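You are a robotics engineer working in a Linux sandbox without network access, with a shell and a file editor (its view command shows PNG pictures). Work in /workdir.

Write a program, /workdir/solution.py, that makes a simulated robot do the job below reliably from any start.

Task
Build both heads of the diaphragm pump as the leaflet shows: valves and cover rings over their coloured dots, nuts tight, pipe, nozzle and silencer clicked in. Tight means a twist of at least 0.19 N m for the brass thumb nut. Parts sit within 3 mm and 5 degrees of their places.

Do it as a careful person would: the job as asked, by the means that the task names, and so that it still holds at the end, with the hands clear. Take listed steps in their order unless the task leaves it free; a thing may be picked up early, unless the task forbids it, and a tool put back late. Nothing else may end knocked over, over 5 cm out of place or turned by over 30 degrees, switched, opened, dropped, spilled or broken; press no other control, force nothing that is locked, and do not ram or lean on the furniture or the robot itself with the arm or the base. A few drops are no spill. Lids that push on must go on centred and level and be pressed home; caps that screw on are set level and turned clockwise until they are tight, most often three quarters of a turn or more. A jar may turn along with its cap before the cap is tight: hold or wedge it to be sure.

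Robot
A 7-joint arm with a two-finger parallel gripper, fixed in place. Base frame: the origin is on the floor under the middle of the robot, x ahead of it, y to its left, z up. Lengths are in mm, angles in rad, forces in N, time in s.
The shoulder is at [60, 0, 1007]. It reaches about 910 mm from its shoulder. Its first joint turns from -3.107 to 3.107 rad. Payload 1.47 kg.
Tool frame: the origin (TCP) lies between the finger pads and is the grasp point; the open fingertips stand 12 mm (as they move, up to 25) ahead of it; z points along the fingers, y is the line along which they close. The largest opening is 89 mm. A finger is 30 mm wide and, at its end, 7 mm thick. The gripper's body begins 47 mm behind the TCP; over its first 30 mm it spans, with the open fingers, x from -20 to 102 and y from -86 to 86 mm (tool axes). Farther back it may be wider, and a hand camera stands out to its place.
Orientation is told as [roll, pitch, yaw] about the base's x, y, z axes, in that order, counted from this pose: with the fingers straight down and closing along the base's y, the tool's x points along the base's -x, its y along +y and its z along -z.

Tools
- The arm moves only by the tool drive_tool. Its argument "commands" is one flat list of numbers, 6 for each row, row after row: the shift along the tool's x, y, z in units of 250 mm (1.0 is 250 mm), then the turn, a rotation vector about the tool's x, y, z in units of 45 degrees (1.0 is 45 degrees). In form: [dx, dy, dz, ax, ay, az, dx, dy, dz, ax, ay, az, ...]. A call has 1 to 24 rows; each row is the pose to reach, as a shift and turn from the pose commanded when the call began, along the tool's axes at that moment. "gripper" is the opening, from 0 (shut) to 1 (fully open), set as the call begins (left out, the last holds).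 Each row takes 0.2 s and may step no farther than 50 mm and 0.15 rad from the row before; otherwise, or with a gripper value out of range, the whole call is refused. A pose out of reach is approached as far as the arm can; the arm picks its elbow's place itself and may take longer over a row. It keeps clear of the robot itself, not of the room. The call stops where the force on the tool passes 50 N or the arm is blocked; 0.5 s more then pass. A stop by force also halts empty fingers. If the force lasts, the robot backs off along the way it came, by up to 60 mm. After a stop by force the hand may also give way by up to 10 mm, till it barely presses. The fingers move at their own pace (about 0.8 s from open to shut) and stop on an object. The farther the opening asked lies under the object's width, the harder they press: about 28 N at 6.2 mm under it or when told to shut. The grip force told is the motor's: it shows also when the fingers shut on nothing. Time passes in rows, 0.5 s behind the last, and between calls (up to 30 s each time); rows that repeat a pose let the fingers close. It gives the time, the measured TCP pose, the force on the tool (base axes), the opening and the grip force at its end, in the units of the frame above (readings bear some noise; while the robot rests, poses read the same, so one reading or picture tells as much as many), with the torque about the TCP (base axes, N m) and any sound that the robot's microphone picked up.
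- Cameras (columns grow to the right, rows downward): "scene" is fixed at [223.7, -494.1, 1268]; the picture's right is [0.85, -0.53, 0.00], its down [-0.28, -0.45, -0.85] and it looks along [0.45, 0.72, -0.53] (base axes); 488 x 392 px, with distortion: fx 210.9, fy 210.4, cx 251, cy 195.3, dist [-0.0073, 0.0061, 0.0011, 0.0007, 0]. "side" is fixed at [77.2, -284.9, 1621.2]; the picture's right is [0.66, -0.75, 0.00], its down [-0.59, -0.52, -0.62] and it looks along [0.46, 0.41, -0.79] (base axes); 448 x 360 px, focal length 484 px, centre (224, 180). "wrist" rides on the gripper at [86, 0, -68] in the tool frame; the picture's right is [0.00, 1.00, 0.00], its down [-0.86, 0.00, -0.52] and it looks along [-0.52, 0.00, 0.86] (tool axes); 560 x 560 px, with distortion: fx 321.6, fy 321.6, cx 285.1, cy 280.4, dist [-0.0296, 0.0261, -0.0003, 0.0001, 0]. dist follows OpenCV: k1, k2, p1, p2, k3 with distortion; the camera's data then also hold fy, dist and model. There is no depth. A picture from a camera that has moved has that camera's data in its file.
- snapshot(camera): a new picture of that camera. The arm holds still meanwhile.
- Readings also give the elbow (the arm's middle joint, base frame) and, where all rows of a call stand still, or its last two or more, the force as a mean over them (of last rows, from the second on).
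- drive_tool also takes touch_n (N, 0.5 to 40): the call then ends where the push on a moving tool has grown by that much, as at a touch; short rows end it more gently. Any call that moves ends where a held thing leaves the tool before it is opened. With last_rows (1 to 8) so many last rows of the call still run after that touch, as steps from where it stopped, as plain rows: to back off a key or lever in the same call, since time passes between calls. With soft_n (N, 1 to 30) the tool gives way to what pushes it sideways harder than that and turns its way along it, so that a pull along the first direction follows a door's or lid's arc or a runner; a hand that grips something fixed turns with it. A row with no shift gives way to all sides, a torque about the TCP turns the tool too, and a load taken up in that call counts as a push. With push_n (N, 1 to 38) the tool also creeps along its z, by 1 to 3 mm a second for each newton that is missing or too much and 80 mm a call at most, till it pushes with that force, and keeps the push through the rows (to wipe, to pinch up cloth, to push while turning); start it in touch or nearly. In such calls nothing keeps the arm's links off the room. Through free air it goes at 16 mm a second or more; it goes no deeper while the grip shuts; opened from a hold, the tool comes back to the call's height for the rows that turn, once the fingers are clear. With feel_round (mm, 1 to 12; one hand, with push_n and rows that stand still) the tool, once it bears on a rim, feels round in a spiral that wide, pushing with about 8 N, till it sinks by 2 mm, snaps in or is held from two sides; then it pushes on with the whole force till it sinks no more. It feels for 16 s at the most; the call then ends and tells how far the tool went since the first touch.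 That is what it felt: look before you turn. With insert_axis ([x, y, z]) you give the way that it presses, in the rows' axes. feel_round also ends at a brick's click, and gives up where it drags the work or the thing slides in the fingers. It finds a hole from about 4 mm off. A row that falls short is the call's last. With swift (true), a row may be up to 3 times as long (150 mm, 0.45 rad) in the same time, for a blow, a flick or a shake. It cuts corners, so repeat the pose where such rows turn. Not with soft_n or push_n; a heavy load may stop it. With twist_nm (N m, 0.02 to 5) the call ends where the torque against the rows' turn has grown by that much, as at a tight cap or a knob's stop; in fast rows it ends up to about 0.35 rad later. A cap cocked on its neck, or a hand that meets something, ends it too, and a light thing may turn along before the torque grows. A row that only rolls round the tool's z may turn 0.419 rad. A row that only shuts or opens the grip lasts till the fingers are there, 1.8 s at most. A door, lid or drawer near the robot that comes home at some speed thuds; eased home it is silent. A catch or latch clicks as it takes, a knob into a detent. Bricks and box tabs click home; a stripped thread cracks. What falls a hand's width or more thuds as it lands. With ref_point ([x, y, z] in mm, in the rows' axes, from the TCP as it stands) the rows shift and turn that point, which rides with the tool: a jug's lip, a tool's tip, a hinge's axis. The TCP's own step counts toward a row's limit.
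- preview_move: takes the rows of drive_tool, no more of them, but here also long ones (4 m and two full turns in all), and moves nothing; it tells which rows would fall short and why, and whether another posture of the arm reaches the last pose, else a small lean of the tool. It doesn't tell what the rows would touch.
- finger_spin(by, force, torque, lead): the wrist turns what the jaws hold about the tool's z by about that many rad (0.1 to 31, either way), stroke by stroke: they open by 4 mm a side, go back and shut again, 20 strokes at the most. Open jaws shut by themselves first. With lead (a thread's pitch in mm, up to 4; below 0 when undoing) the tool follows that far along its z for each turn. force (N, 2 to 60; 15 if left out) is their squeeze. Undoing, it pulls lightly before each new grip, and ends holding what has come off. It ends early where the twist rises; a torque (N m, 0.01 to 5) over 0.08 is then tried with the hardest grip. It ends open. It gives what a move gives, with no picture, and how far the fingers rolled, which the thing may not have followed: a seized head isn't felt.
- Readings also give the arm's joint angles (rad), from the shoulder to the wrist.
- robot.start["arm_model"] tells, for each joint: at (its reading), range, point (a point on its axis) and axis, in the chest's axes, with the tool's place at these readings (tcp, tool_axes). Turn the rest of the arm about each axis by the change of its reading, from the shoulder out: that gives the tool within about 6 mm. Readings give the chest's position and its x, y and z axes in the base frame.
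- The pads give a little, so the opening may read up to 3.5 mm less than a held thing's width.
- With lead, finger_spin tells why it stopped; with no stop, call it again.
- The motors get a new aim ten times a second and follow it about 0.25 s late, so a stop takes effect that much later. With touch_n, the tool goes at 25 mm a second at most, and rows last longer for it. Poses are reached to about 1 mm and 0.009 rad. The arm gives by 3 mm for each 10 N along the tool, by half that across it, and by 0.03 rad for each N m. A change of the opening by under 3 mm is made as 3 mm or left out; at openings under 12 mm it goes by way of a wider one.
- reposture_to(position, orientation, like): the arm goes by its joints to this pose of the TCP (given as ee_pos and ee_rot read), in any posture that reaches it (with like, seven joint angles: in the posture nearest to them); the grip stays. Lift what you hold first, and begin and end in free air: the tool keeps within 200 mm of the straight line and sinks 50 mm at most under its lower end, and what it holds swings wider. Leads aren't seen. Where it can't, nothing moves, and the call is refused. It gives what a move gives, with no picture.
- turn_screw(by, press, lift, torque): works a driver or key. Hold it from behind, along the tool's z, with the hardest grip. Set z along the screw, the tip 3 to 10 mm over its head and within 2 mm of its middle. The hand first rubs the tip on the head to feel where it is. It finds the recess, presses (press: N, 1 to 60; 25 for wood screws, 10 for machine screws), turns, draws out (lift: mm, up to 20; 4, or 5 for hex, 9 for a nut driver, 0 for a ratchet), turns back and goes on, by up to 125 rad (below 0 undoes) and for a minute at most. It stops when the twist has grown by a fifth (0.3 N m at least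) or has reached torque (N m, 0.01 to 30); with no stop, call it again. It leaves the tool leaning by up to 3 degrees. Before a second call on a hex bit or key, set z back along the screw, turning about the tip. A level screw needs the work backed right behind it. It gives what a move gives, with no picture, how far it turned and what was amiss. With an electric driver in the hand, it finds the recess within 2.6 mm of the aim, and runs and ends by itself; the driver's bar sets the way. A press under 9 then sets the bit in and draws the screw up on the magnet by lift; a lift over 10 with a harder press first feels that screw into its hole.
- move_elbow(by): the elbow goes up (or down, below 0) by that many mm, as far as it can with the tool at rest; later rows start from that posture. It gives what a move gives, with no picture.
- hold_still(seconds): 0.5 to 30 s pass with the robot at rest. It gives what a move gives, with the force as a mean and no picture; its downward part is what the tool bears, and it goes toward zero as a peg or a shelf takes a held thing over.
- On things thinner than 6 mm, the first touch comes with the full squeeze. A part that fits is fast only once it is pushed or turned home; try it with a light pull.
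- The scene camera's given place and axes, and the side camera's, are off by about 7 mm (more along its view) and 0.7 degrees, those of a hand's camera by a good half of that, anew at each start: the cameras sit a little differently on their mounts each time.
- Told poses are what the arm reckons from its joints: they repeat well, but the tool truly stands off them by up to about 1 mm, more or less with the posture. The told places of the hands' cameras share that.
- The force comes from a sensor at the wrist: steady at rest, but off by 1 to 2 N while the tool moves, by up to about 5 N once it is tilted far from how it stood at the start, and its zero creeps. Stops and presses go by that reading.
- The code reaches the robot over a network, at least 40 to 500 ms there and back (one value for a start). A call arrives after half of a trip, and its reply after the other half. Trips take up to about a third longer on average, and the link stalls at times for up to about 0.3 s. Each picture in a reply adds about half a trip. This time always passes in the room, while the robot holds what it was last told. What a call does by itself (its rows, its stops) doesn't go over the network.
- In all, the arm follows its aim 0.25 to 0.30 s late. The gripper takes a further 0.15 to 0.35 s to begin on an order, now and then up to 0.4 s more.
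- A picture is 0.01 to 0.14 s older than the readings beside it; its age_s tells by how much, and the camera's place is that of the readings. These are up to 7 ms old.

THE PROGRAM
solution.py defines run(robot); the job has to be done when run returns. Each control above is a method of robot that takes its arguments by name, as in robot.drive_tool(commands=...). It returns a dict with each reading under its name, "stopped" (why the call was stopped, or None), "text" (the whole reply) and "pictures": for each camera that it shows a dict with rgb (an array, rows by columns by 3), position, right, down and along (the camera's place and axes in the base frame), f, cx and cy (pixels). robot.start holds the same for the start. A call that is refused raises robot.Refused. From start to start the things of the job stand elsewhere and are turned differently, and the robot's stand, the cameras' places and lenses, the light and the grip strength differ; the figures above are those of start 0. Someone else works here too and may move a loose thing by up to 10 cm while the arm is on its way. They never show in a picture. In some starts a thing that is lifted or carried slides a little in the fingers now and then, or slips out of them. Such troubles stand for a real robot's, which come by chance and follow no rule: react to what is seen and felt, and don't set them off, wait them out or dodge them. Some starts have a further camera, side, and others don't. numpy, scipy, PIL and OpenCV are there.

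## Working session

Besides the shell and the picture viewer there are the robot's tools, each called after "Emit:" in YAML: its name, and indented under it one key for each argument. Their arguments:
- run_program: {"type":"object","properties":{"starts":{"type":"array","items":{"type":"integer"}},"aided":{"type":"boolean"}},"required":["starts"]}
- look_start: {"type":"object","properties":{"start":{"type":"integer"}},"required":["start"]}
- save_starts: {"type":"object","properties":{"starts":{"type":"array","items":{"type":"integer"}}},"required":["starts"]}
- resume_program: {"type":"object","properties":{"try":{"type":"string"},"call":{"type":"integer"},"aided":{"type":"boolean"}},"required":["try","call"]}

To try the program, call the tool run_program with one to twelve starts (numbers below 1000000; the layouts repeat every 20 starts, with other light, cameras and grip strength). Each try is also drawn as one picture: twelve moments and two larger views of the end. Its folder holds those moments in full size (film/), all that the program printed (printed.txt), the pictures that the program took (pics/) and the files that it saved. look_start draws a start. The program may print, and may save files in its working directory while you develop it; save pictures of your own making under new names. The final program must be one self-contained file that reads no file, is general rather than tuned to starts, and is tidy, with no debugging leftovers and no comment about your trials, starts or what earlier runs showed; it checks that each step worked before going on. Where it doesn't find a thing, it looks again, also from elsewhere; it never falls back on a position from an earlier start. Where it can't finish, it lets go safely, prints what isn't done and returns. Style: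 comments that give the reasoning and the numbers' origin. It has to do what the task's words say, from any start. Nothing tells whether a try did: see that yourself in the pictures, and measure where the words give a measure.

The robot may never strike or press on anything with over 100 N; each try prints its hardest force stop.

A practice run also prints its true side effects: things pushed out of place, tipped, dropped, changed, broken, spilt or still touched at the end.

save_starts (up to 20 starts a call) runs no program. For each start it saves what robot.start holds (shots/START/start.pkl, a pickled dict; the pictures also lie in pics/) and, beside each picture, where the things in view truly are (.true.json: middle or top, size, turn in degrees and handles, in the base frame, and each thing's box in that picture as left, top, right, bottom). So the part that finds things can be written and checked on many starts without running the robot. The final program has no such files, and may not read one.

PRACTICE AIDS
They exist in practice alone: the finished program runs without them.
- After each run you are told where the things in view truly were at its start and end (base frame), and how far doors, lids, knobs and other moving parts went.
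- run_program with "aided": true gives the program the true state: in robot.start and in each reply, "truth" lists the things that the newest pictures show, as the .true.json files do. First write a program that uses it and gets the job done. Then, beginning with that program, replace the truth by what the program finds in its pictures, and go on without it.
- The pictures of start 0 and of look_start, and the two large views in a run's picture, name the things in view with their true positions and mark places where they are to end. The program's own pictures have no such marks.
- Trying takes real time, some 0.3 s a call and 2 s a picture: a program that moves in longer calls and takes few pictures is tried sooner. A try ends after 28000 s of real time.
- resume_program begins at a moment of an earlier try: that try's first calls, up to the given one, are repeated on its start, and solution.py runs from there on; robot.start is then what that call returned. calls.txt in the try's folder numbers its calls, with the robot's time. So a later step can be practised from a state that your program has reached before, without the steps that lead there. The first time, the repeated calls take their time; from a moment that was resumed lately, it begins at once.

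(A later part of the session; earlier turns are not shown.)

```bash
cd /workdir; cat src/60_bench.py; 
```

```text
# ---------------------------------------------------------------------------
# What stands where
# ---------------------------------------------------------------------------

class Part:
    """A loose part; pocket is its place on the tray, if it comes from there."""

    def __init__(self, kind, pose, pocket=None):
        self.kind, self.pose, self.pocket = kind, pose, pocket


def assembly_of(seats):
    shape = CASE
    for seat in seats:
        shape = shape.joined(seat.kind.shape, seat.offset)
    return shape


class Bench:
    """The poses of the crankcase, the tray, the leaflet and the loose parts."""

    def __init__(self):
        self.steps, self.fitted = leaflet_steps(), []
        self.z, self.case, self.tray, self.leaflets = BENCH_Z, None, None, []
        self.seen_at, self.doubtful = [], []
        self.loose = [Part(kind, None, np.array([x, y, TRAY_H])) for kind, x, y in POCKETS]

    def open_seats(self, steps):
        return [seat for step in steps for seat in step if seat not in self.fitted]

    def obstacles(self, without=None, fitted=None):
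        return ([(assembly_of(self.fitted if fitted is None else fitted), self.case), (TRAY, self.tray), COLUMN]
                + [(LEAFLET, pose) for pose in self.leaflets]
                + [(part.kind.shape, part.pose) for part in self.loose if part is not without])

    def find_case(self, views):
        """Where it stood before, or else by its pattern, with the plates that it bears."""
        shape = assembly_of(self.fitted)
        plates = [item for seat in self.fitted if seat.kind.width > 50 for item in shifted(seat.kind.patches, seat.offset)]
        pattern = Pattern(CASE_PATCHES + plates, DECK + 20 * bool(plates), 4, 2 * PI, (0.6, 1, 1), border=3)
        guesses = [self.case] * (self.case is not None) + [pose for _, pose in candidates(views, pattern, self.z, 0.3)]
        for guess in guesses[:40]:
            # Its edges must also explain the camera's small error, so each view is fitted by itself.
            fits = [Fit([view], shape, guess, [8, 8, 0, 0, 0, 0.08], reaches=(7, 5, 3, 2, 1.5)) for view in views]
            good = [fit.step for fit in fits if fit.share > 0.6]
            log("   case?", guess[:2, 3], np.degrees(yaw_of(guess)), np.array([fit.share for fit in fits]))  #DEV
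            if len(good) >= 3:
                self.case = guess @ twist(np.median(good, axis=0))
                return
        raise Trouble("the crankcase was not found")

    def find_rest(self, views):
        """Finds everything else; the larger things go first, since they bear spots like the small ones."""
        self.case = Fit(views, assembly_of(self.fitted), self.case, [3, 3, 0, 0, 0, 0.03]).pose
        others = [(assembly_of(self.fitted), self.case)]
        self.leaflets = find_leaflet(views, self.z, others) or self.leaflets
        others += [(LEAFLET, pose) for pose in self.leaflets]
        self.loose = [part for part in self.loose if part.pocket is not None]
        self.find_tray(views, others)
        others += [(TRAY, self.tray)] + [(part.kind.shape, part.pose) for part in self.loose]
        wanted = [seat.kind for seat in self.open_seats(self.steps)]
        for kind in (BLUE_COVER, SILVER_COVER, BLOCK, NUT, GREEN_VALVE, RED_VALVE):
            if kind in wanted:
                log("  find", kind.name)  #DEV
                for pose in find(views, kind.shape, kind.pattern, self.z, others, wanted.count(kind), self.doubtful):
                    self.loose.append(Part(kind, pose))
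                    others.append((kind.shape, pose))

    def find_tray(self, views, others):
        shape, patches = TRAY, TRAY_PATCHES
        for part in self.loose:
            shape, patches = shape.joined(part.kind.shape, part.pocket), patches + shifted(part.kind.patches, part.pocket)
        known = Fit(views, shape, self.tray, [3, 3, 0, 0, 0, 0.03], others) if self.tray is not None else None
        found = [known.pose] if known and known.share > 0.6 else find(
            views, shape, Pattern(patches, TRAY_H + 5, 4, 2 * PI), self.z, others, 1)
        if not found:
            raise Trouble("the tray was not found")
        self.tray = found[0]
        for part in self.loose:
            part.pose = self.tray @ frame(*part.pocket)

    def site_of(self, part, fitted=None):
        return Site(part.kind, part.pose, self.obstacles(part, fitted), self.z)

    def seat_sites(self, seats):
        return [Site(seat.kind, self.case @ seat.pose, self.obstacles(), self.z, seat) for seat in seats]

    def choose(self, seats):
        """A part for one of the seats, and the plan to fit it (None if it has to be moved aside first).

        The part nearest to the crankcase goes first, since the heads will only grow over it.
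        """
        parts = sorted((part for part in self.loose if any(seat.kind is part.kind for seat in seats)),
                       key=lambda part: clearance(part.pose[None, :3, 3], [(CASE, self.case)], 1000))
        if not parts:
            raise Trouble(f"no {seats[0].kind.name} was found")
        targets, options = self.seat_sites(seats), []
        for part in parts:
            source = self.site_of(part)
            plan = min((Plan([source, target]) for target in targets if target.kind is part.kind),
                       key=lambda plan: plan.cost)
            if plan.grip and plan.grip.cost + source.rate(plan.grip)[0] < 4.5:
                return part, plan
            options.append((part, plan))
        part, plan = min(options, key=lambda option: option[1].cost)
        if plan.grip:
            return part, plan
        return min(parts, key=lambda part: Plan([self.site_of(part)]).cost), None

    def crowded_part(self):
        """A part that is clearly easier to take now than when its step comes, or None."""
        for number, step in enumerate(self.steps):
            built = [seat for earlier in self.steps[:number] for seat in earlier]
            for part in self.loose:
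                if part.pocket is None and part.kind in [seat.kind for seat in step]:
                    later = Plan([self.site_of(part, built + self.fitted)]).cost
                    if later > 3 and Plan([self.site_of(part)]).cost < later - 1:
                        return part
        return None

    def plan_aside(self, part):
        """Takes the part to a free spot, turned so that it can be fitted from there.

        The spots lie within the ring of the things that were found, so they are on the bench.
        """
        obstacles = self.obstacles(part)
        corners = [apply(pose, (s * 210, 0, 0)) for pose in self.leaflets for s in SIDES]
        things = [self.case, self.tray] + [loose.pose for loose in self.loose]
        self.seen_at += [pose[:2, 3] for pose in things] + [corner[:2] for corner in corners]
        hull = cv2.convexHull(np.float32(self.seen_at))
        spots = [frame(x, y, self.z) for x in range(0, 700, 20) for y in range(-600, 600, 20)
                 if cv2.pointPolygonTest(hull, (x, y), True) > 15]
        spots = [(clearance(raised(pose, 10)[None, :3, 3], obstacles, 110), pose) for pose in spots
                 if 280 < radius_of(pose) < 640]
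        spots.sort(key=lambda item: 0.02 * apart(item[1], part.pose) - item[0])
        source = self.site_of(part)
        targets = self.seat_sites([seat for seat in self.open_seats(self.steps) if seat.kind is part.kind][:1])
        options = []
        for room, pose in spots[:40:8]:
            for yaw in np.arange(0, part.kind.period or 0.01, PI / 4):
                aside = Site(part.kind, pose @ frame(yaw=yaw), obstacles, self.z)
                if room > part.kind.pattern.radius + 6:
                    plan, onward = Plan([source, aside]), Plan([aside, *targets])
                    options.append((plan.cost + onward.cost, plan))
            if options and min(cost for cost, _ in options) < np.inf:
                return min(options, key=lambda option: option[0])[1]
        raise Trouble(f"the {part.kind.name} can't be taken where it lies")
```

```bash
cd /workdir; cat src/70_building.py; 
```

```text
# ---------------------------------------------------------------------------
# Building the pump
# ---------------------------------------------------------------------------

# Where the camera looks down from: distance from the shoulder, bearing in
# degrees and the last joint's angle. Near the robot the hand is turned
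# sideways, so that the fingers don't hide the bench's front edge.
SURVEY = [(400, 62, 1.3), (310, 22, 1.3), (310, -12, -1.3), (400, -42, -1.3),
          (610, -28, 0), (610, -3, 0), (610, 22, 0), (610, 47, 0)]
SURVEY_HEIGHT = 470.0
# Views of the crankcase from all round: distance, the last joint's angle and pitch.
CALIBRATION = [(260, -1.6, 0.54), (230, -1.9, -0.1), (230, 0, 0), (240, 1.9, -0.1), (230, 1.6, 0.5)]
NUT_TORQUE = 0.25               # N m: a third over what the task calls tight
SNAP_FORCE = 47.0               # N: push fits take up to 45, and the arm stops at 50
MOST_TROUBLES = 12


class Builder:
    def __init__(self, robot):
        self.robot, self.arm, self.bench = robot, Arm(robot), Bench()
        self.part, self.held = None, None       # the part in the fingers, and its pose in the tool frame
        self.surveys = 0

    # -- Getting about ------------------------------------------------------

    def level_over(self, pose):
        """The pose raised till the fingers and what they hold pass 25 mm over the pump."""
        lowest = apply(pose, hand_points(round(self.arm.gap)))[:, 2].min()
        if self.part:
            lowest = min(lowest, (pose @ self.held)[2, 3] - self.part.kind.below)
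        return within_reach(raised(pose, max(self.bench.z + assembly_of(self.bench.fitted).top + 25 - lowest, 0)))

    def rise(self):
        if self.level_over(self.arm.pose)[2, 3] > self.arm.position[2] + 1:
            self.arm.go(self.level_over(self.arm.pose))

    def travel(self, goal, gap=None):
        """Up, across and gently down to goal. The way bends toward the robot where the leaflet is in it."""
        arm = self.arm
        self.rise()
        arm.keep_elbow_up()
        if gap:
            arm.set_gap(gap)
        start, end = arm.pose, self.level_over(goal)
        leaflets = [(LEAFLET, pose) for pose in self.bench.leaflets]
        if any(clearance(apply(pose, hand_points(round(arm.gap))), leaflets, 15) < 15
               for pose in arm.path_to(end, 30)[:-1]):
            for pose in (start, end):
                arm.go(drawn_in(pose, max(radius_of(pose) - 480, 0)))
        arm.go(end)
        arm.go(goal, 20, touch_n=LIGHT_TOUCH + 1.5)

    # -- Looking ------------------------------------------------------------

    def survey(self):
        """Maps the bench. Each further survey looks from somewhat different places."""
        arm, bench = self.arm, self.bench
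        nearer, turn = ((0, 0), (45, 9), (-25, -9))[self.surveys % 3]
        self.surveys += 1
        poses = []
        for radius, degrees, wrist in SURVEY:
            angle = np.radians(degrees + turn)
            point = np.r_[SHOULDER[:2] + (radius - nearer) * np.array([np.cos(angle), np.sin(angle)]), bench.z]
            poses.append(aimed_at(point, SURVEY_HEIGHT, wrist, 0.54))
        arm.go(within_reach(raised(arm.pose, max(poses[0][2, 3] - arm.position[2], 0))))
        arm.take_posture(poses[0])
        arm.set_gap(0)
        views = []
        for pose in poses:
            arm.go(pose)
            views.append(arm.look())
        if bench.case is None:
            bench.find_case(views)
            self.calibrate(views)
        else:
            bench.find_case(views)
        bench.find_rest(views)
        check_map(self)  #DEV

    def calibrate(self, survey_views):
        """Measures the wrist camera's mount and the bench's height on the crankcase."""
        arm, bench = self.arm, self.bench
        rough, bench.case = bench.case, None
        correction, case, _ = calibrate(survey_views, rough, np.eye(4))
        arm.set_gap(FULL_GAP)
        views = []
        for distance, wrist, pitch in CALIBRATION:
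            arm.go(aimed_at(apply(frame(*case[:2, 3], bench.z), (0, 0, 80)), distance, wrist, pitch))
            views.append(arm.look())
        correction, case, share = calibrate(views, frame(*case[:2, 3], bench.z, yaw_of(case)), np.eye(4))
        log("calibrated", correction[:3, 3], case[:3, 3], np.degrees(yaw_of(case)), share)  #DEV
        if share < 0.6:
            raise Trouble("the camera could not be calibrated")
        arm.correction, bench.z, bench.case = correction, case[2, 3], frame(*case[:3, 3], yaw_of(case))
        for view in survey_views:
            view.camera = view.told @ correction

    # -- Taking and leaving -------------------------------------------------

    def pick(self, part, grip, pose):
        """Takes the part, whose frame is at pose, and lifts it off the bench or out of its pocket."""
        arm, kind = self.arm, part.kind
        others, turn = self.bench.obstacles(part), 0.05 if kind.period else 0
        depth = kind.shape.top - apply(grip.tool, (0, 0, tip_reach(kind.width)))[2]
        self.travel(raised(pose @ grip.tool, depth + 25), grip.opening)
        views = [arm.look()]
        seen = Fit(views, kind.shape, pose, [4, 4, 0, 0, 0, turn], others, reaches=(12, 7, 4, 2, 1.5))
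        log("seen", kind.name, seen.step * DEG, seen.share, seen.count, "grip", np.round(tool_angles(grip.tool), 2), grip.opening)  #DEV
        if seen.share < 0.5:
            overlay(views[0], [(kind.shape, seen.pose, others)], "unseen")  #DEV
            self.bench.doubtful.append(pose)
            raise Trouble(f"the {kind.name} is no longer where it was seen")
        grasp = seen.pose @ grip.tool
        arm.settle(raised(grasp, depth + 8))
        arm.go(grasp, 4, touch_n=LIGHT_TOUCH)
        # Two views from different heights tell the part's height, which one alone would mix up with its x.
        views.append(arm.look())
        seen = Fit(views, kind.shape, seen.pose, [1, 1, 0.7, 0, 0, turn], others)
        arm.set_gap(0)
        log("gripped", seen.step * DEG, seen.share, arm.gap, arm.force)  #DEV
        if not -3.5 < arm.gap - kind.width < 3.5:
            raise Trouble(f"the fingers missed the {kind.name}")
        closed = Fit([arm.look()], kind.shape, seen.pose, [1, 2, 0, 0, 0, turn], others)
        log("closed", closed.step * DEG, closed.share)  #DEV
        self.part, self.held, part.pose = part, inverse(arm.pose) @ closed.pose, closed.pose
        self.bench.loose.remove(part)
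        arm.go(raised(arm.pose, kind.below + 6), 4)

    def let_go(self):
        """Opens just enough to draw back, and rises till the part can be seen."""
        kind, self.part = self.part.kind, None
        self.arm.set_gap(kind.release)
        self.arm.go(raised(self.arm.pose, 45), 10)

    def put_down(self, pose):
        """Stands the held part on the bench or in its pocket."""
        arm, part = self.arm, self.part
        goal = pose @ inverse(self.held)
        self.travel(raised(goal, part.kind.below + 15))
        if part.pocket is None:
            arm.move(raised(goal, -2), 1, touch_n=LIGHT_TOUCH)
        else:
            self.lower_into(goal, part.kind.below, 0)
        part.pose = frame(*(arm.pose @ self.held)[:2, 3], pose[2, 3], yaw_of(pose))
        self.bench.loose.append(part)
        self.let_go()

    def move_aside(self, part):
        plan = self.bench.plan_aside(part)
        log("ASIDE", part.kind.name, part.pose[:2, 3], plan.poses[1][:2, 3], plan.cost)  #DEV
        self.pick(part, plan.grip, plan.poses[0])
        self.put_down(plan.poses[1])

    # -- Fitting ------------------------------------------------------------

    def aim(self, seat, turned):
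        """Measures the held part and its seat in one picture. Returns the tool's pose with the part seated."""
        bench, kind = self.bench, seat.kind
        view = self.arm.look()
        # If the part has slid, it has gone along the fingers or tipped about the line between the pads.
        pads = inverse(self.held)
        in_hand = max((Fit([view], kind.shape, view.tool @ frame(z=slide) @ self.held,
                           [0.2, 0.2, 2, 0.002, 0.02, 0.004], pivot=pads) for slide in (0, 3, 6, 9)),
                      key=lambda fit: fit.share)
        log("in hand", (inverse(view.tool) @ in_hand.pose - self.held)[:3, 3], in_hand.step[3:] * 57.3, in_hand.share, in_hand.count)  #DEV
        if in_hand.share < 0.4:
            overlay(view, [(kind.shape, in_hand.pose, ())], "askew")  #DEV
            raise Trouble(f"the {kind.name} hangs askew in the fingers")
        self.held = inverse(view.tool) @ in_hand.pose
        target = self.measure_seat(view, seat, [(kind.shape, in_hand.pose)])
        return target @ turned @ inverse(self.held)

    def measure_seat(self, view, seat, others):
        """The seat's pose. Blocks and covers have 0.7 mm of play on the studs, so their holes are measured too."""
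        bench = self.bench
        whole = Fit([view], assembly_of(bench.fitted), bench.case, [3, 3, 0.7, 0, 0, 0.02], others,
                    reaches=(8, 5, 3, 2, 1.5))
        log("pump", whole.step * DEG, whole.share, whole.count)  #DEV
        if whole.share < 0.4:
            overlay(view, [(assembly_of(bench.fitted), whole.pose, others)], "nocase")  #DEV
            raise Trouble("the crankcase is no longer where it was seen")
        origins, spread = [], [0.6, 0.6, 0, 0, 0, 0.004]
        for guide in seat.guides:
            rest = assembly_of(other for other in bench.fitted if other is not guide)
            fit = Fit([view], guide.kind.shape, whole.pose @ guide.pose, spread, [(rest, whole.pose), *others],
                      reaches=(3, 2, 1.5))
            origins.append(apply(fit.pose, seat.offset - guide.offset))
            log("guide", fit.step * DEG, fit.share, fit.count)  #DEV
        if not seat.guides:
            rest = [(other.kind.shape, whole.pose @ other.pose) for other in bench.fitted]
            whole = Fit([view], CASE, whole.pose, spread, rest + list(others), reaches=(3, 2, 1.5))
            origins.append(apply(whole.pose, seat.offset))
            log("guide", whole.step * DEG, whole.share, whole.count)  #DEV
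        return frame(*np.mean(origins, axis=0), yaw_of(whole.pose))

    def lower_into(self, goal, entry, rest):
        """Feeds the held part into its guide, till it stands about rest mm over goal. Returns how far it does."""
        arm = self.arm

        def height():
            return arm.position[2] - goal[2, 3]

        arm.settle(raised(goal, entry + 3))
        self.free_force = arm.force
        arm.move(raised(arm.pose, -7), 0.7, touch_n=LIGHT_TOUCH)
        log("entered", arm.position - goal[:3, 3], arm.force - self.free_force)  #DEV
        if height() > rest + 1 and not arm.reply["stopped"]:
            if height() > 20:
                arm.move(raised(arm.pose, 15 - height()), 3, touch_n=8)
            arm.move(raised(arm.pose, -3 - height()), 1, touch_n=6)
            log("lowered", arm.position - goal[:3, 3], arm.force - self.free_force)  #DEV
        if height() > rest + 1:
            down = arm.pose[:3, :3].T @ [0, 0, -1]
            arm.drive([arm.pose] * 3, push_n=8, feel_round=3, insert_axis=down.tolist())
            log("felt", arm.position - goal[:3, 3], arm.force - self.free_force)  #DEV
        return height()

    def press(self, limit, travel):
        """Pushes down harder and harder, up to limit N or travel mm. Returns whether something snapped.

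        The arm bows outward under load, so the aim gives way to the side force.
        """
        arm, lowest = self.arm, self.arm.position[2] - travel
        snapped = False
        for _ in range(40):
            push = arm.force - self.free_force
            if snapped or push[2] > limit - 1 or arm.position[2] < lowest:
                break
            stopped = arm.shift([*GIVE[:2] * push[:2], -min(1.3, GIVE[2] * (limit - push[2]))])
            snapped = "snap" in str(arm.reply.get("heard"))
            if stopped:
                break
        log("pressed", snapped, arm.position[2] - lowest - travel, arm.force - self.free_force)  #DEV
        self.relax()
        return snapped

    def relax(self):
        """Takes the load off the hand, so that it doesn't jump when it opens."""
        for _ in range(4):
            push = self.arm.force - self.free_force
            if np.linalg.norm(push) < 3:
                return
            self.arm.shift(0.9 * GIVE * push)

    def press_from_above(self, pose, top, places):
        """Clicks in a part that the pads would slide down on: the shut fingers press on its top."""
        arm = self.arm
        arm.set_gap(0)
        for x in places:
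            touching = pose_of(apply(pose, (x, 0, top)), arm.pose[:3, :3]) @ frame(z=-tip_reach(0))
            arm.settle(raised(touching, 8))
            self.free_force = arm.force
            arm.move(raised(touching, -4), 1, touch_n=LIGHT_TOUCH)
            snapped = self.press(SNAP_FORCE, 6)
            arm.go(raised(touching, 25), 10)
            if snapped:
                return True
        return False

    def tighten(self):
        """Spins the nut down its 1 mm thread; about six turns take it to the cover."""
        for _ in range(5):
            stopped = self.arm.note(self.robot.finger_spin(by=20, force=25, torque=NUT_TORQUE, lead=1.0))
            log("spin", self.arm.position, extra(self.arm.reply))  #DEV
            if stopped:
                return "torque" in stopped
        return False

    def check_seated(self, seat):
        """Measures the part where the fingers have left it. Returns its height over the seat."""
        view = self.arm.look()
        target = self.measure_seat(view, seat, [(seat.kind.shape, self.bench.case @ seat.pose)])
        others = [(assembly_of(self.bench.fitted), target @ inverse(seat.pose))]
        fit = max((Fit([view], seat.kind.shape, raised(target, lift), [0.4, 0.4, 3, 0, 0, 0.005], others)
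                   for lift in (0, 4, 8)), key=lambda fit: fit.share)
        height = fit.pose[2, 3] - target[2, 3]
        log("SEATED", seat.kind.name, fit.step[:2], height, fit.share, fit.count)  #DEV
        if fit.share < 0.5 or abs(height) > 2: overlay(view, [(seat.kind.shape, fit.pose, others)], "seated")  #DEV
        return height if fit.share > 0.4 else np.inf

    def fit_part(self, part, plan):
        arm, kind, seat = self.arm, part.kind, plan.sites[1].seat
        log("PART", kind.name, seat.offset, plan.cost, arm.reply["clock"])  #DEV
        self.pick(part, plan.grip, plan.poses[0])
        turned = inverse(plan.sites[1].pose) @ plan.poses[1]
        rest = {NUT: 7, PIPE: 1.5, SILENCER: 1.5}.get(kind, 0)
        hover = raised(plan.poses[1] @ inverse(self.held), seat.entry + 20)
        self.travel(hover)
        for _ in range(3):
            goal = self.aim(seat, turned)
            height = self.lower_into(goal, seat.entry, rest)
            if height > rest + 1:
                self.press(16, height)
                height = arm.position[2] - goal[2, 3]
            if height < (9 if kind is NOZZLE else rest + 1.5):
                break
            log("RETRY", height)  #DEV
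            arm.go(raised(arm.pose, seat.entry + 3 - height), 4)
            arm.go(hover, 10, touch_n=8)
        else:
            raise Trouble(f"the {kind.name} would not go in")
        is_fast = True
        if kind is NUT:
            self.relax()
            is_fast = self.tighten() if not SKIP_NUTS else True
        elif kind in (PIPE, NOZZLE, SILENCER):
            # The fingertips bear on the nozzle's flange; on the others they slip at about 22 N.
            is_fast = self.press(SNAP_FORCE if kind is NOZZLE else 17, height + 4)
        else:
            self.relax()
        self.let_go()
        if not is_fast and kind in (PIPE, SILENCER):
            top, places = (38.9, (0, -28, 28)) if kind is PIPE else (44, (0, 0))
            is_fast = self.press_from_above(goal @ self.held, top, places)
            arm.set_gap(kind.release + 20)
            arm.go(raised(goal, 45), 10)
        height = self.check_seated(seat)
        if kind is NUT and SKIP_NUTS: height = 0  #DEV
        if not is_fast or abs(height) > 2.5:
            raise Trouble(f"the {kind.name} is not home")
        self.bench.fitted.append(seat)

    # -- The whole job ------------------------------------------------------

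    def do_next(self):
        """One move: makes room, or fits the next part."""
        bench = self.bench
        part, plan = bench.crowded_part() if not bench.fitted else None, None
        if part is None:
            part, plan = bench.choose(next(seats for seats in (bench.open_seats([step]) for step in bench.steps) if seats))
        if plan:
            self.fit_part(part, plan)
        else:
            self.move_aside(part)

    def free_the_hand(self):
        """After a trouble: a part that is still held goes back to where it came from."""
        if self.part and abs(self.arm.gap - self.part.kind.width) < 3.5:
            self.put_down(self.part.pose)
        self.part = None

    def build(self):
        troubles, is_mapped = 0, False
        while self.bench.open_seats(self.bench.steps) and troubles < MOST_TROUBLES:
            try:
                if not is_mapped:
                    self.free_the_hand()
                    self.survey()
                    is_mapped = True
                self.do_next()
            except (Trouble, self.robot.Refused) as trouble:
                print(f"Trouble: {trouble}. Looking again.")
                log("TROUBLE", trouble)  #DEV
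                overlay(self.arm.look(), [], "trouble")  #DEV
                if len(self.bench.fitted) == getattr(self, "last", -1) and troubles >= self.mark + 2: break  #DEV
                if len(self.bench.fitted) != getattr(self, "last", -1): self.last, self.mark = len(self.bench.fitted), troubles  #DEV
                troubles, is_mapped = troubles + 1, False
        self.rise()
        for seat in self.bench.open_seats(self.bench.steps):
            print(f"Not done: the {seat.kind.name} at x = {seat.offset[0]:.0f}, y = {seat.offset[1]:.0f} on the crankcase")


def run(robot):
    robot = Recorder(robot)  #DEV
    Builder(robot).build()
```

Emit:
run_program:
  starts: [61,69,78,73]

```text
start 61: the program ran to its end; ended at 1408 s after 783 calls; force stops 0; side effects: none; picture: runs/016_start61/film.png
truly, at the start (base frame, mm): pump crankcase middle [461.0, -58.0, 784.0], turned 10.0 degrees; black diaphragm middle [528.0, 257.0, 736.0], turned -90.0 degrees; cream valve block middle [323.0, -260.0, 732.0], turned 5.0 degrees; green check valve middle [405.0, 187.0, 730.0], turned -120.0 degrees; red check valve middle [351.0, 87.0, 730.0], turned -10.0 degrees; blue head cover middle [492.0, -326.0, 734.0], turned -111.0 degrees; black diaphragm middle [528.0, 193.0, 736.0], turned -90.0 degrees; cream valve block middle [304.0, -88.0, 732.0], turned 178.0 degrees; green check valve middle [337.0, 188.0, 730.0], turned 90.0 degrees; red check valve middle [287.0, -8.0, 730.0], turned -11.0 degrees; silver head cover middle [477.0, -224.0, 734.0], turned -97.0 degrees; brass thumb nut middle [654.0, 244.0, 727.0], turned 161.0 degrees; brass thumb nut middle [608.0, 150.0, 727.0], turned -106.0 degrees; brass thumb nut middle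 [401.0, 251.0, 727.0], turned -159.0 degrees; brass thumb nut middle [297.0, 168.0, 727.0], turned -117.0 degrees; copper bridge pipe middle [473.0, 174.0, 751.0], turned -90.0 degrees
truly, at the end (base frame, mm): pump crankcase middle [461.0, -58.0, 784.0], turned 10.0 degrees; black diaphragm middle [524.0, -98.0, 785.0], turned 172.0 degrees; cream valve block middle [525.0, -98.0, 798.0], turned 10.0 degrees; green check valve middle [511.0, -100.0, 811.0], turned -121.0 degrees; red check valve middle [429.0, -114.0, 811.0], turned -114.0 degrees; blue head cover middle [415.0, -116.0, 824.0], turned 10.0 degrees; black diaphragm middle [415.0, -117.0, 785.0], turned -155.0 degrees; cream valve block middle [415.0, -117.0, 798.0], turned -170.0 degrees; green check valve middle [402.0, -119.0, 811.0], turned 66.0 degrees; red check valve middle [538.0, -96.0, 811.0], turned -114.0 degrees; silver head cover middle [524.0, -98.0, 824.0], turned 9.0 degrees; brass thumb nut middle [409.0, -82.0, 851.0], turned 124.0 degrees; brass thumb nut middle [421.0, -152.0, 851.0], turned 144.0 degrees; brass thumb nut middle [530.0, -133.0, 851.0], turned 172.0 degrees; brass thumb nut middle [518.0, -63.0, 851.0], turned -152.0 degrees; copper bridge pipe middle [469.0, -107.0, 852.0], turned -170.0 degrees
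Trouble: the crankcase was not found. Looking again.
Trouble: a move was stopped: stopped in row 5: the held thing left the tool; the commanded pose is now the measured one. Looking again.
Trouble: the red valve is no longer where it was seen. Looking again.
Trouble: a pose was out of reach. Looking again.
Trouble: the pipe is not home. Looking again.
Trouble: no pipe was found. Looking again.
Trouble: no pipe was found. Looking again.
Not done: the pipe at x = 0, y = 0 on the crankcase
Not done: the nozzle at x = -69, y = 0 on the crankcase
Not done: the silencer at x = 69, y = 0 on the crankcase

start 69: the program ran to its end; ended at 1250 s after 688 calls; force stops 1, the hardest at 50 N; side effects: none; picture: runs/016_start69/film.png
truly, at the start (base frame, mm): pump crankcase middle [450.0, 65.0, 784.0], turned 89.0 degrees; black diaphragm middle [458.0, 385.0, 736.0], turned -87.0 degrees; cream valve block middle [283.0, -10.0, 732.0], turned 53.0 degrees; green check valve middle [286.0, 191.0, 730.0], turned 18.0 degrees; red check valve middle [511.0, 200.0, 730.0], turned -144.0 degrees; blue head cover middle [542.0, -174.0, 734.0], turned -97.0 degrees; black diaphragm middle [462.0, 321.0, 736.0], turned -87.0 degrees; cream valve block middle [243.0, 110.0, 732.0], turned 6.0 degrees; green check valve middle [325.0, 343.0, 730.0], turned -146.0 degrees; red check valve middle [445.0, 180.0, 730.0], turned 170.0 degrees; silver head cover middle [392.0, -111.0, 734.0], turned -88.0 degrees; brass thumb nut middle [533.0, 418.0, 727.0], turned -87.0 degrees; brass thumb nut middle [282.0, 368.0, 727.0], turned 124.0 degrees; brass thumb nut middle [222.0, 296.0, 727.0], turned -154.0 degrees; brass thumb nut middle [243.0, 511.0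, 727.0], turned -167.0 degrees; copper bridge pipe middle [408.0, 299.0, 751.0], turned -87.0 degrees
truly, at the end (base frame, mm): pump crankcase middle [450.0, 65.0, 784.0], turned 89.0 degrees; black diaphragm middle [499.0, 10.0, 785.0], turned -110.0 degrees; cream valve block middle [501.0, 120.0, 798.0], turned 90.0 degrees; green check valve middle [500.0, 106.0, 811.0], turned 56.0 degrees; blue head cover middle [499.0, 10.0, 824.0], turned 89.0 degrees; black diaphragm middle [501.0, 120.0, 785.0], turned -76.0 degrees; cream valve block middle [499.0, 9.0, 798.0], turned -91.0 degrees; green check valve middle [499.0, -4.0, 811.0], turned 123.0 degrees; red check valve middle [499.0, 24.0, 811.0], turned 62.0 degrees; silver head cover middle [500.0, 120.0, 824.0], turned 89.0 degrees; brass thumb nut middle [535.0, 9.0, 851.0], turned -135.0 degrees; brass thumb nut middle [464.0, 10.0, 851.0], turned 64.0 degrees; brass thumb nut middle [536.0, 119.0, 851.0], turned 159.0 degrees; brass thumb nut middle [465.0, 120.0, 851.0], turned 133.0 degrees; copper bridge pipe middle [499.0, 65.0, 852.0], turned -90.0 degrees; green inlet nozzle middle [465.0, 261.0, 747.0], turned -87.0 degrees
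Trouble: the fingers missed the diaphragm. Looking again.
Trouble: the pipe is not home. Looking again.
Trouble: no pipe was found. Looking again.
Trouble: no pipe was found. Looking again.
Not done: the pipe at x = 0, y = 0 on the crankcase
Not done: the nozzle at x = -69, y = 0 on the crankcase
Not done: the silencer at x = 69, y = 0 on the crankcase

start 78: the program ran to its end; ended at 81 s after 49 calls; force stops 0; side effects: none; picture: runs/016_start78/film.png
truly, at the start (base frame, mm): pump crankcase middle [671.0, 311.0, 784.0], turned -46.0 degrees; black diaphragm middle [474.0, 555.0, 736.0], turned -45.0 degrees; cream valve block middle [664.0, 83.0, 732.0], turned -23.0 degrees; green check valve middle [277.0, 439.0, 730.0], turned 127.0 degrees; red check valve middle [577.0, 379.0, 730.0], turned 68.0 degrees; blue head cover middle [794.0, 38.0, 734.0], turned -45.0 degrees; black diaphragm middle [520.0, 510.0, 736.0], turned -45.0 degrees; cream valve block middle [504.0, 222.0, 732.0], turned 61.0 degrees; green check valve middle [431.0, 286.0, 730.0], turned -118.0 degrees; red check valve middle [243.0, 412.0, 730.0], turned -53.0 degrees; silver head cover middle [816.0, 255.0, 734.0], turned -32.0 degrees; brass thumb nut middle [408.0, 346.0, 727.0], turned -57.0 degrees; brass thumb nut middle [292.0, 485.0, 727.0], turned -41.0 degrees; brass thumb nut middle [644.0, 484.0, 727.0], turned -81.0 degrees; brass thumb nut middle [384.0, 567.0, 727.0], turned -122.0 degrees; copper bridge pipe middle [494.0, 457.0, 751.0], turned -45.0 degrees
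truly, at the end (base frame, mm): pump crankcase middle [671.0, 311.0, 784.0], turned -46.0 degrees; black diaphragm middle [474.0, 555.0, 736.0], turned -45.0 degrees; cream valve block middle [664.0, 83.0, 732.0], turned -23.0 degrees; green check valve middle [277.0, 439.0, 730.0], turned 127.0 degrees; red check valve middle [577.0, 379.0, 730.0], turned 68.0 degrees; blue head cover middle [794.0, 38.0, 734.0], turned -45.0 degrees; black diaphragm middle [520.0, 510.0, 736.0], turned -45.0 degrees; cream valve block middle [504.0, 222.0, 732.0], turned 61.0 degrees; green check valve middle [431.0, 286.0, 730.0], turned -118.0 degrees; red check valve middle [243.0, 412.0, 730.0], turned -53.0 degrees; silver head cover middle [816.0, 255.0, 734.0], turned -32.0 degrees; brass thumb nut middle [408.0, 346.0, 727.0], turned -57.0 degrees; brass thumb nut middle [292.0, 485.0, 727.0], turned -41.0 degrees; brass thumb nut middle [644.0, 484.0, 727.0], turned -81.0 degrees; brass thumb nut middle [384.0, 567.0, 727.0], turned -122.0 degrees; copper bridge pipe middle [494.0, 457.0, 751.0], turned -45.0 degrees
Trouble: a pose was out of reach. Looking again.
Trouble: a pose was out of reach. Looking again.
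Trouble: a pose was out of reach. Looking again.
Not done: the diaphragm at x = -55, y = 0 on the crankcase
Not done: the diaphragm at x = 55, y = 0 on the crankcase
Not done: the valve block at x = -55, y = 0 on the crankcase
Not done: the valve block at x = 55, y = 0 on the crankcase
Not done: the green valve at x = -69, y = 0 on the crankcase
Not done: the red valve at x = -41, y = 0 on the crankcase
Not done: the green valve at x = 41, y = 0 on the crankcase
Not done: the red valve at x = 69, y = 0 on the crankcase
Not done: the blue cover at x = -55, y = 0 on the crankcase
Not done: the silver cover at x = 55, y = 0 on the crankcase
Not done: the thumb nut at x = -55, y = -36 on the crankcase
Not done: the thumb nut at x = -55, y = 36 on the crankcase
Not done: the thumb nut at x = 55, y = -36 on the crankcase
Not done: the thumb nut at x = 55, y = 36 on the crankcase
Not done: the pipe at x = 0, y = 0 on the crankcase
Not done: the nozzle at x = -69, y = 0 on the crankcase
Not done: the silencer at x = 69, y = 0 on the crankcase

start 73: the program ran to its end; ended at 1162 s after 721 calls; force stops 0; side effects: none; picture: runs/016_start73/film.png
truly, at the start (base frame, mm): pump crankcase middle [534.0, -79.0, 784.0], turned -180.0 degrees; black diaphragm middle [599.0, 235.0, 736.0], turned -84.0 degrees; cream valve block middle [378.0, -223.0, 732.0], turned 60.0 degrees; green check valve middle [355.0, 202.0, 730.0], turned -127.0 degrees; red check valve middle [383.0, -30.0, 730.0], turned -93.0 degrees; blue head cover middle [557.0, -363.0, 734.0], turned -74.0 degrees; black diaphragm middle [606.0, 171.0, 736.0], turned -84.0 degrees; cream valve block middle [433.0, -353.0, 732.0], turned 80.0 degrees; green check valve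 middle [684.0, 283.0, 730.0], turned 85.0 degrees; red check valve middle [489.0, 144.0, 730.0], turned -86.0 degrees; silver head cover middle [586.0, -248.0, 734.0], turned -110.0 degrees; brass thumb nut middle [483.0, 199.0, 727.0], turned 1.0 degrees; brass thumb nut middle [406.0, 130.0, 727.0], turned 104.0 degrees; brass thumb nut middle [431.0, 208.0, 727.0], turned -1.0 degrees; brass thumb nut middle [396.0, 29.0, 727.0], turned -8.0 degrees; copper bridge pipe middle [553.0, 146.0, 751.0], turned -84.0 degrees
truly, at the end (base frame, mm): pump crankcase middle [534.0, -79.0, 784.0], turned -180.0 degrees; black diaphragm middle [589.0, -29.0, 785.0], turned -179.0 degrees; cream valve block middle [479.0, -30.0, 798.0], turned 1.0 degrees; green check valve middle [603.0, -29.0, 811.0], turned -152.0 degrees; red check valve middle [465.0, -29.0, 811.0], turned 173.0 degrees; blue head cover middle [588.0, -29.0, 824.0], turned -180.0 degrees; black diaphragm middle [479.0, -29.0, 785.0], turned -165.0 degrees; cream valve block middle [589.0, -29.0, 798.0], turned 0.0 degrees; green check valve middle [493.0, -29.0, 811.0], turned 56.0 degrees; red check valve middle [575.0, -29.0, 811.0], turned -174.0 degrees; silver head cover middle [479.0, -29.0, 824.0], turned -180.0 degrees; brass thumb nut middle [479.0, -65.0, 851.0], turned -119.0 degrees; brass thumb nut middle [524.0, -48.0, 793.0], turned -144.0 degrees; brass thumb nut middle [479.0, 6.0, 851.0], turned -16.0 degrees; brass thumb nut middle [589.0, 6.0, 851.0], turned -162.0 degrees; copper bridge pipe middle [533.0, -29.0, 852.0], turned 180.0 degrees
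Trouble: a move was stopped: stopped in row 5: the held thing left the tool; the commanded pose is now the measured one. Looking again.
Trouble: a move was stopped: stopped in row 4: the held thing left the tool; the commanded pose is now the measured one. Looking again.
Trouble: the pipe is not home. Looking again.
Trouble: no pipe was found. Looking again.
Trouble: no pipe was found. Looking again.
Not done: the pipe at x = 0, y = 0 on the crankcase
Not done: the nozzle at x = -69, y = 0 on the crankcase
Not done: the silencer at x = 69, y = 0 on the crankcase
```

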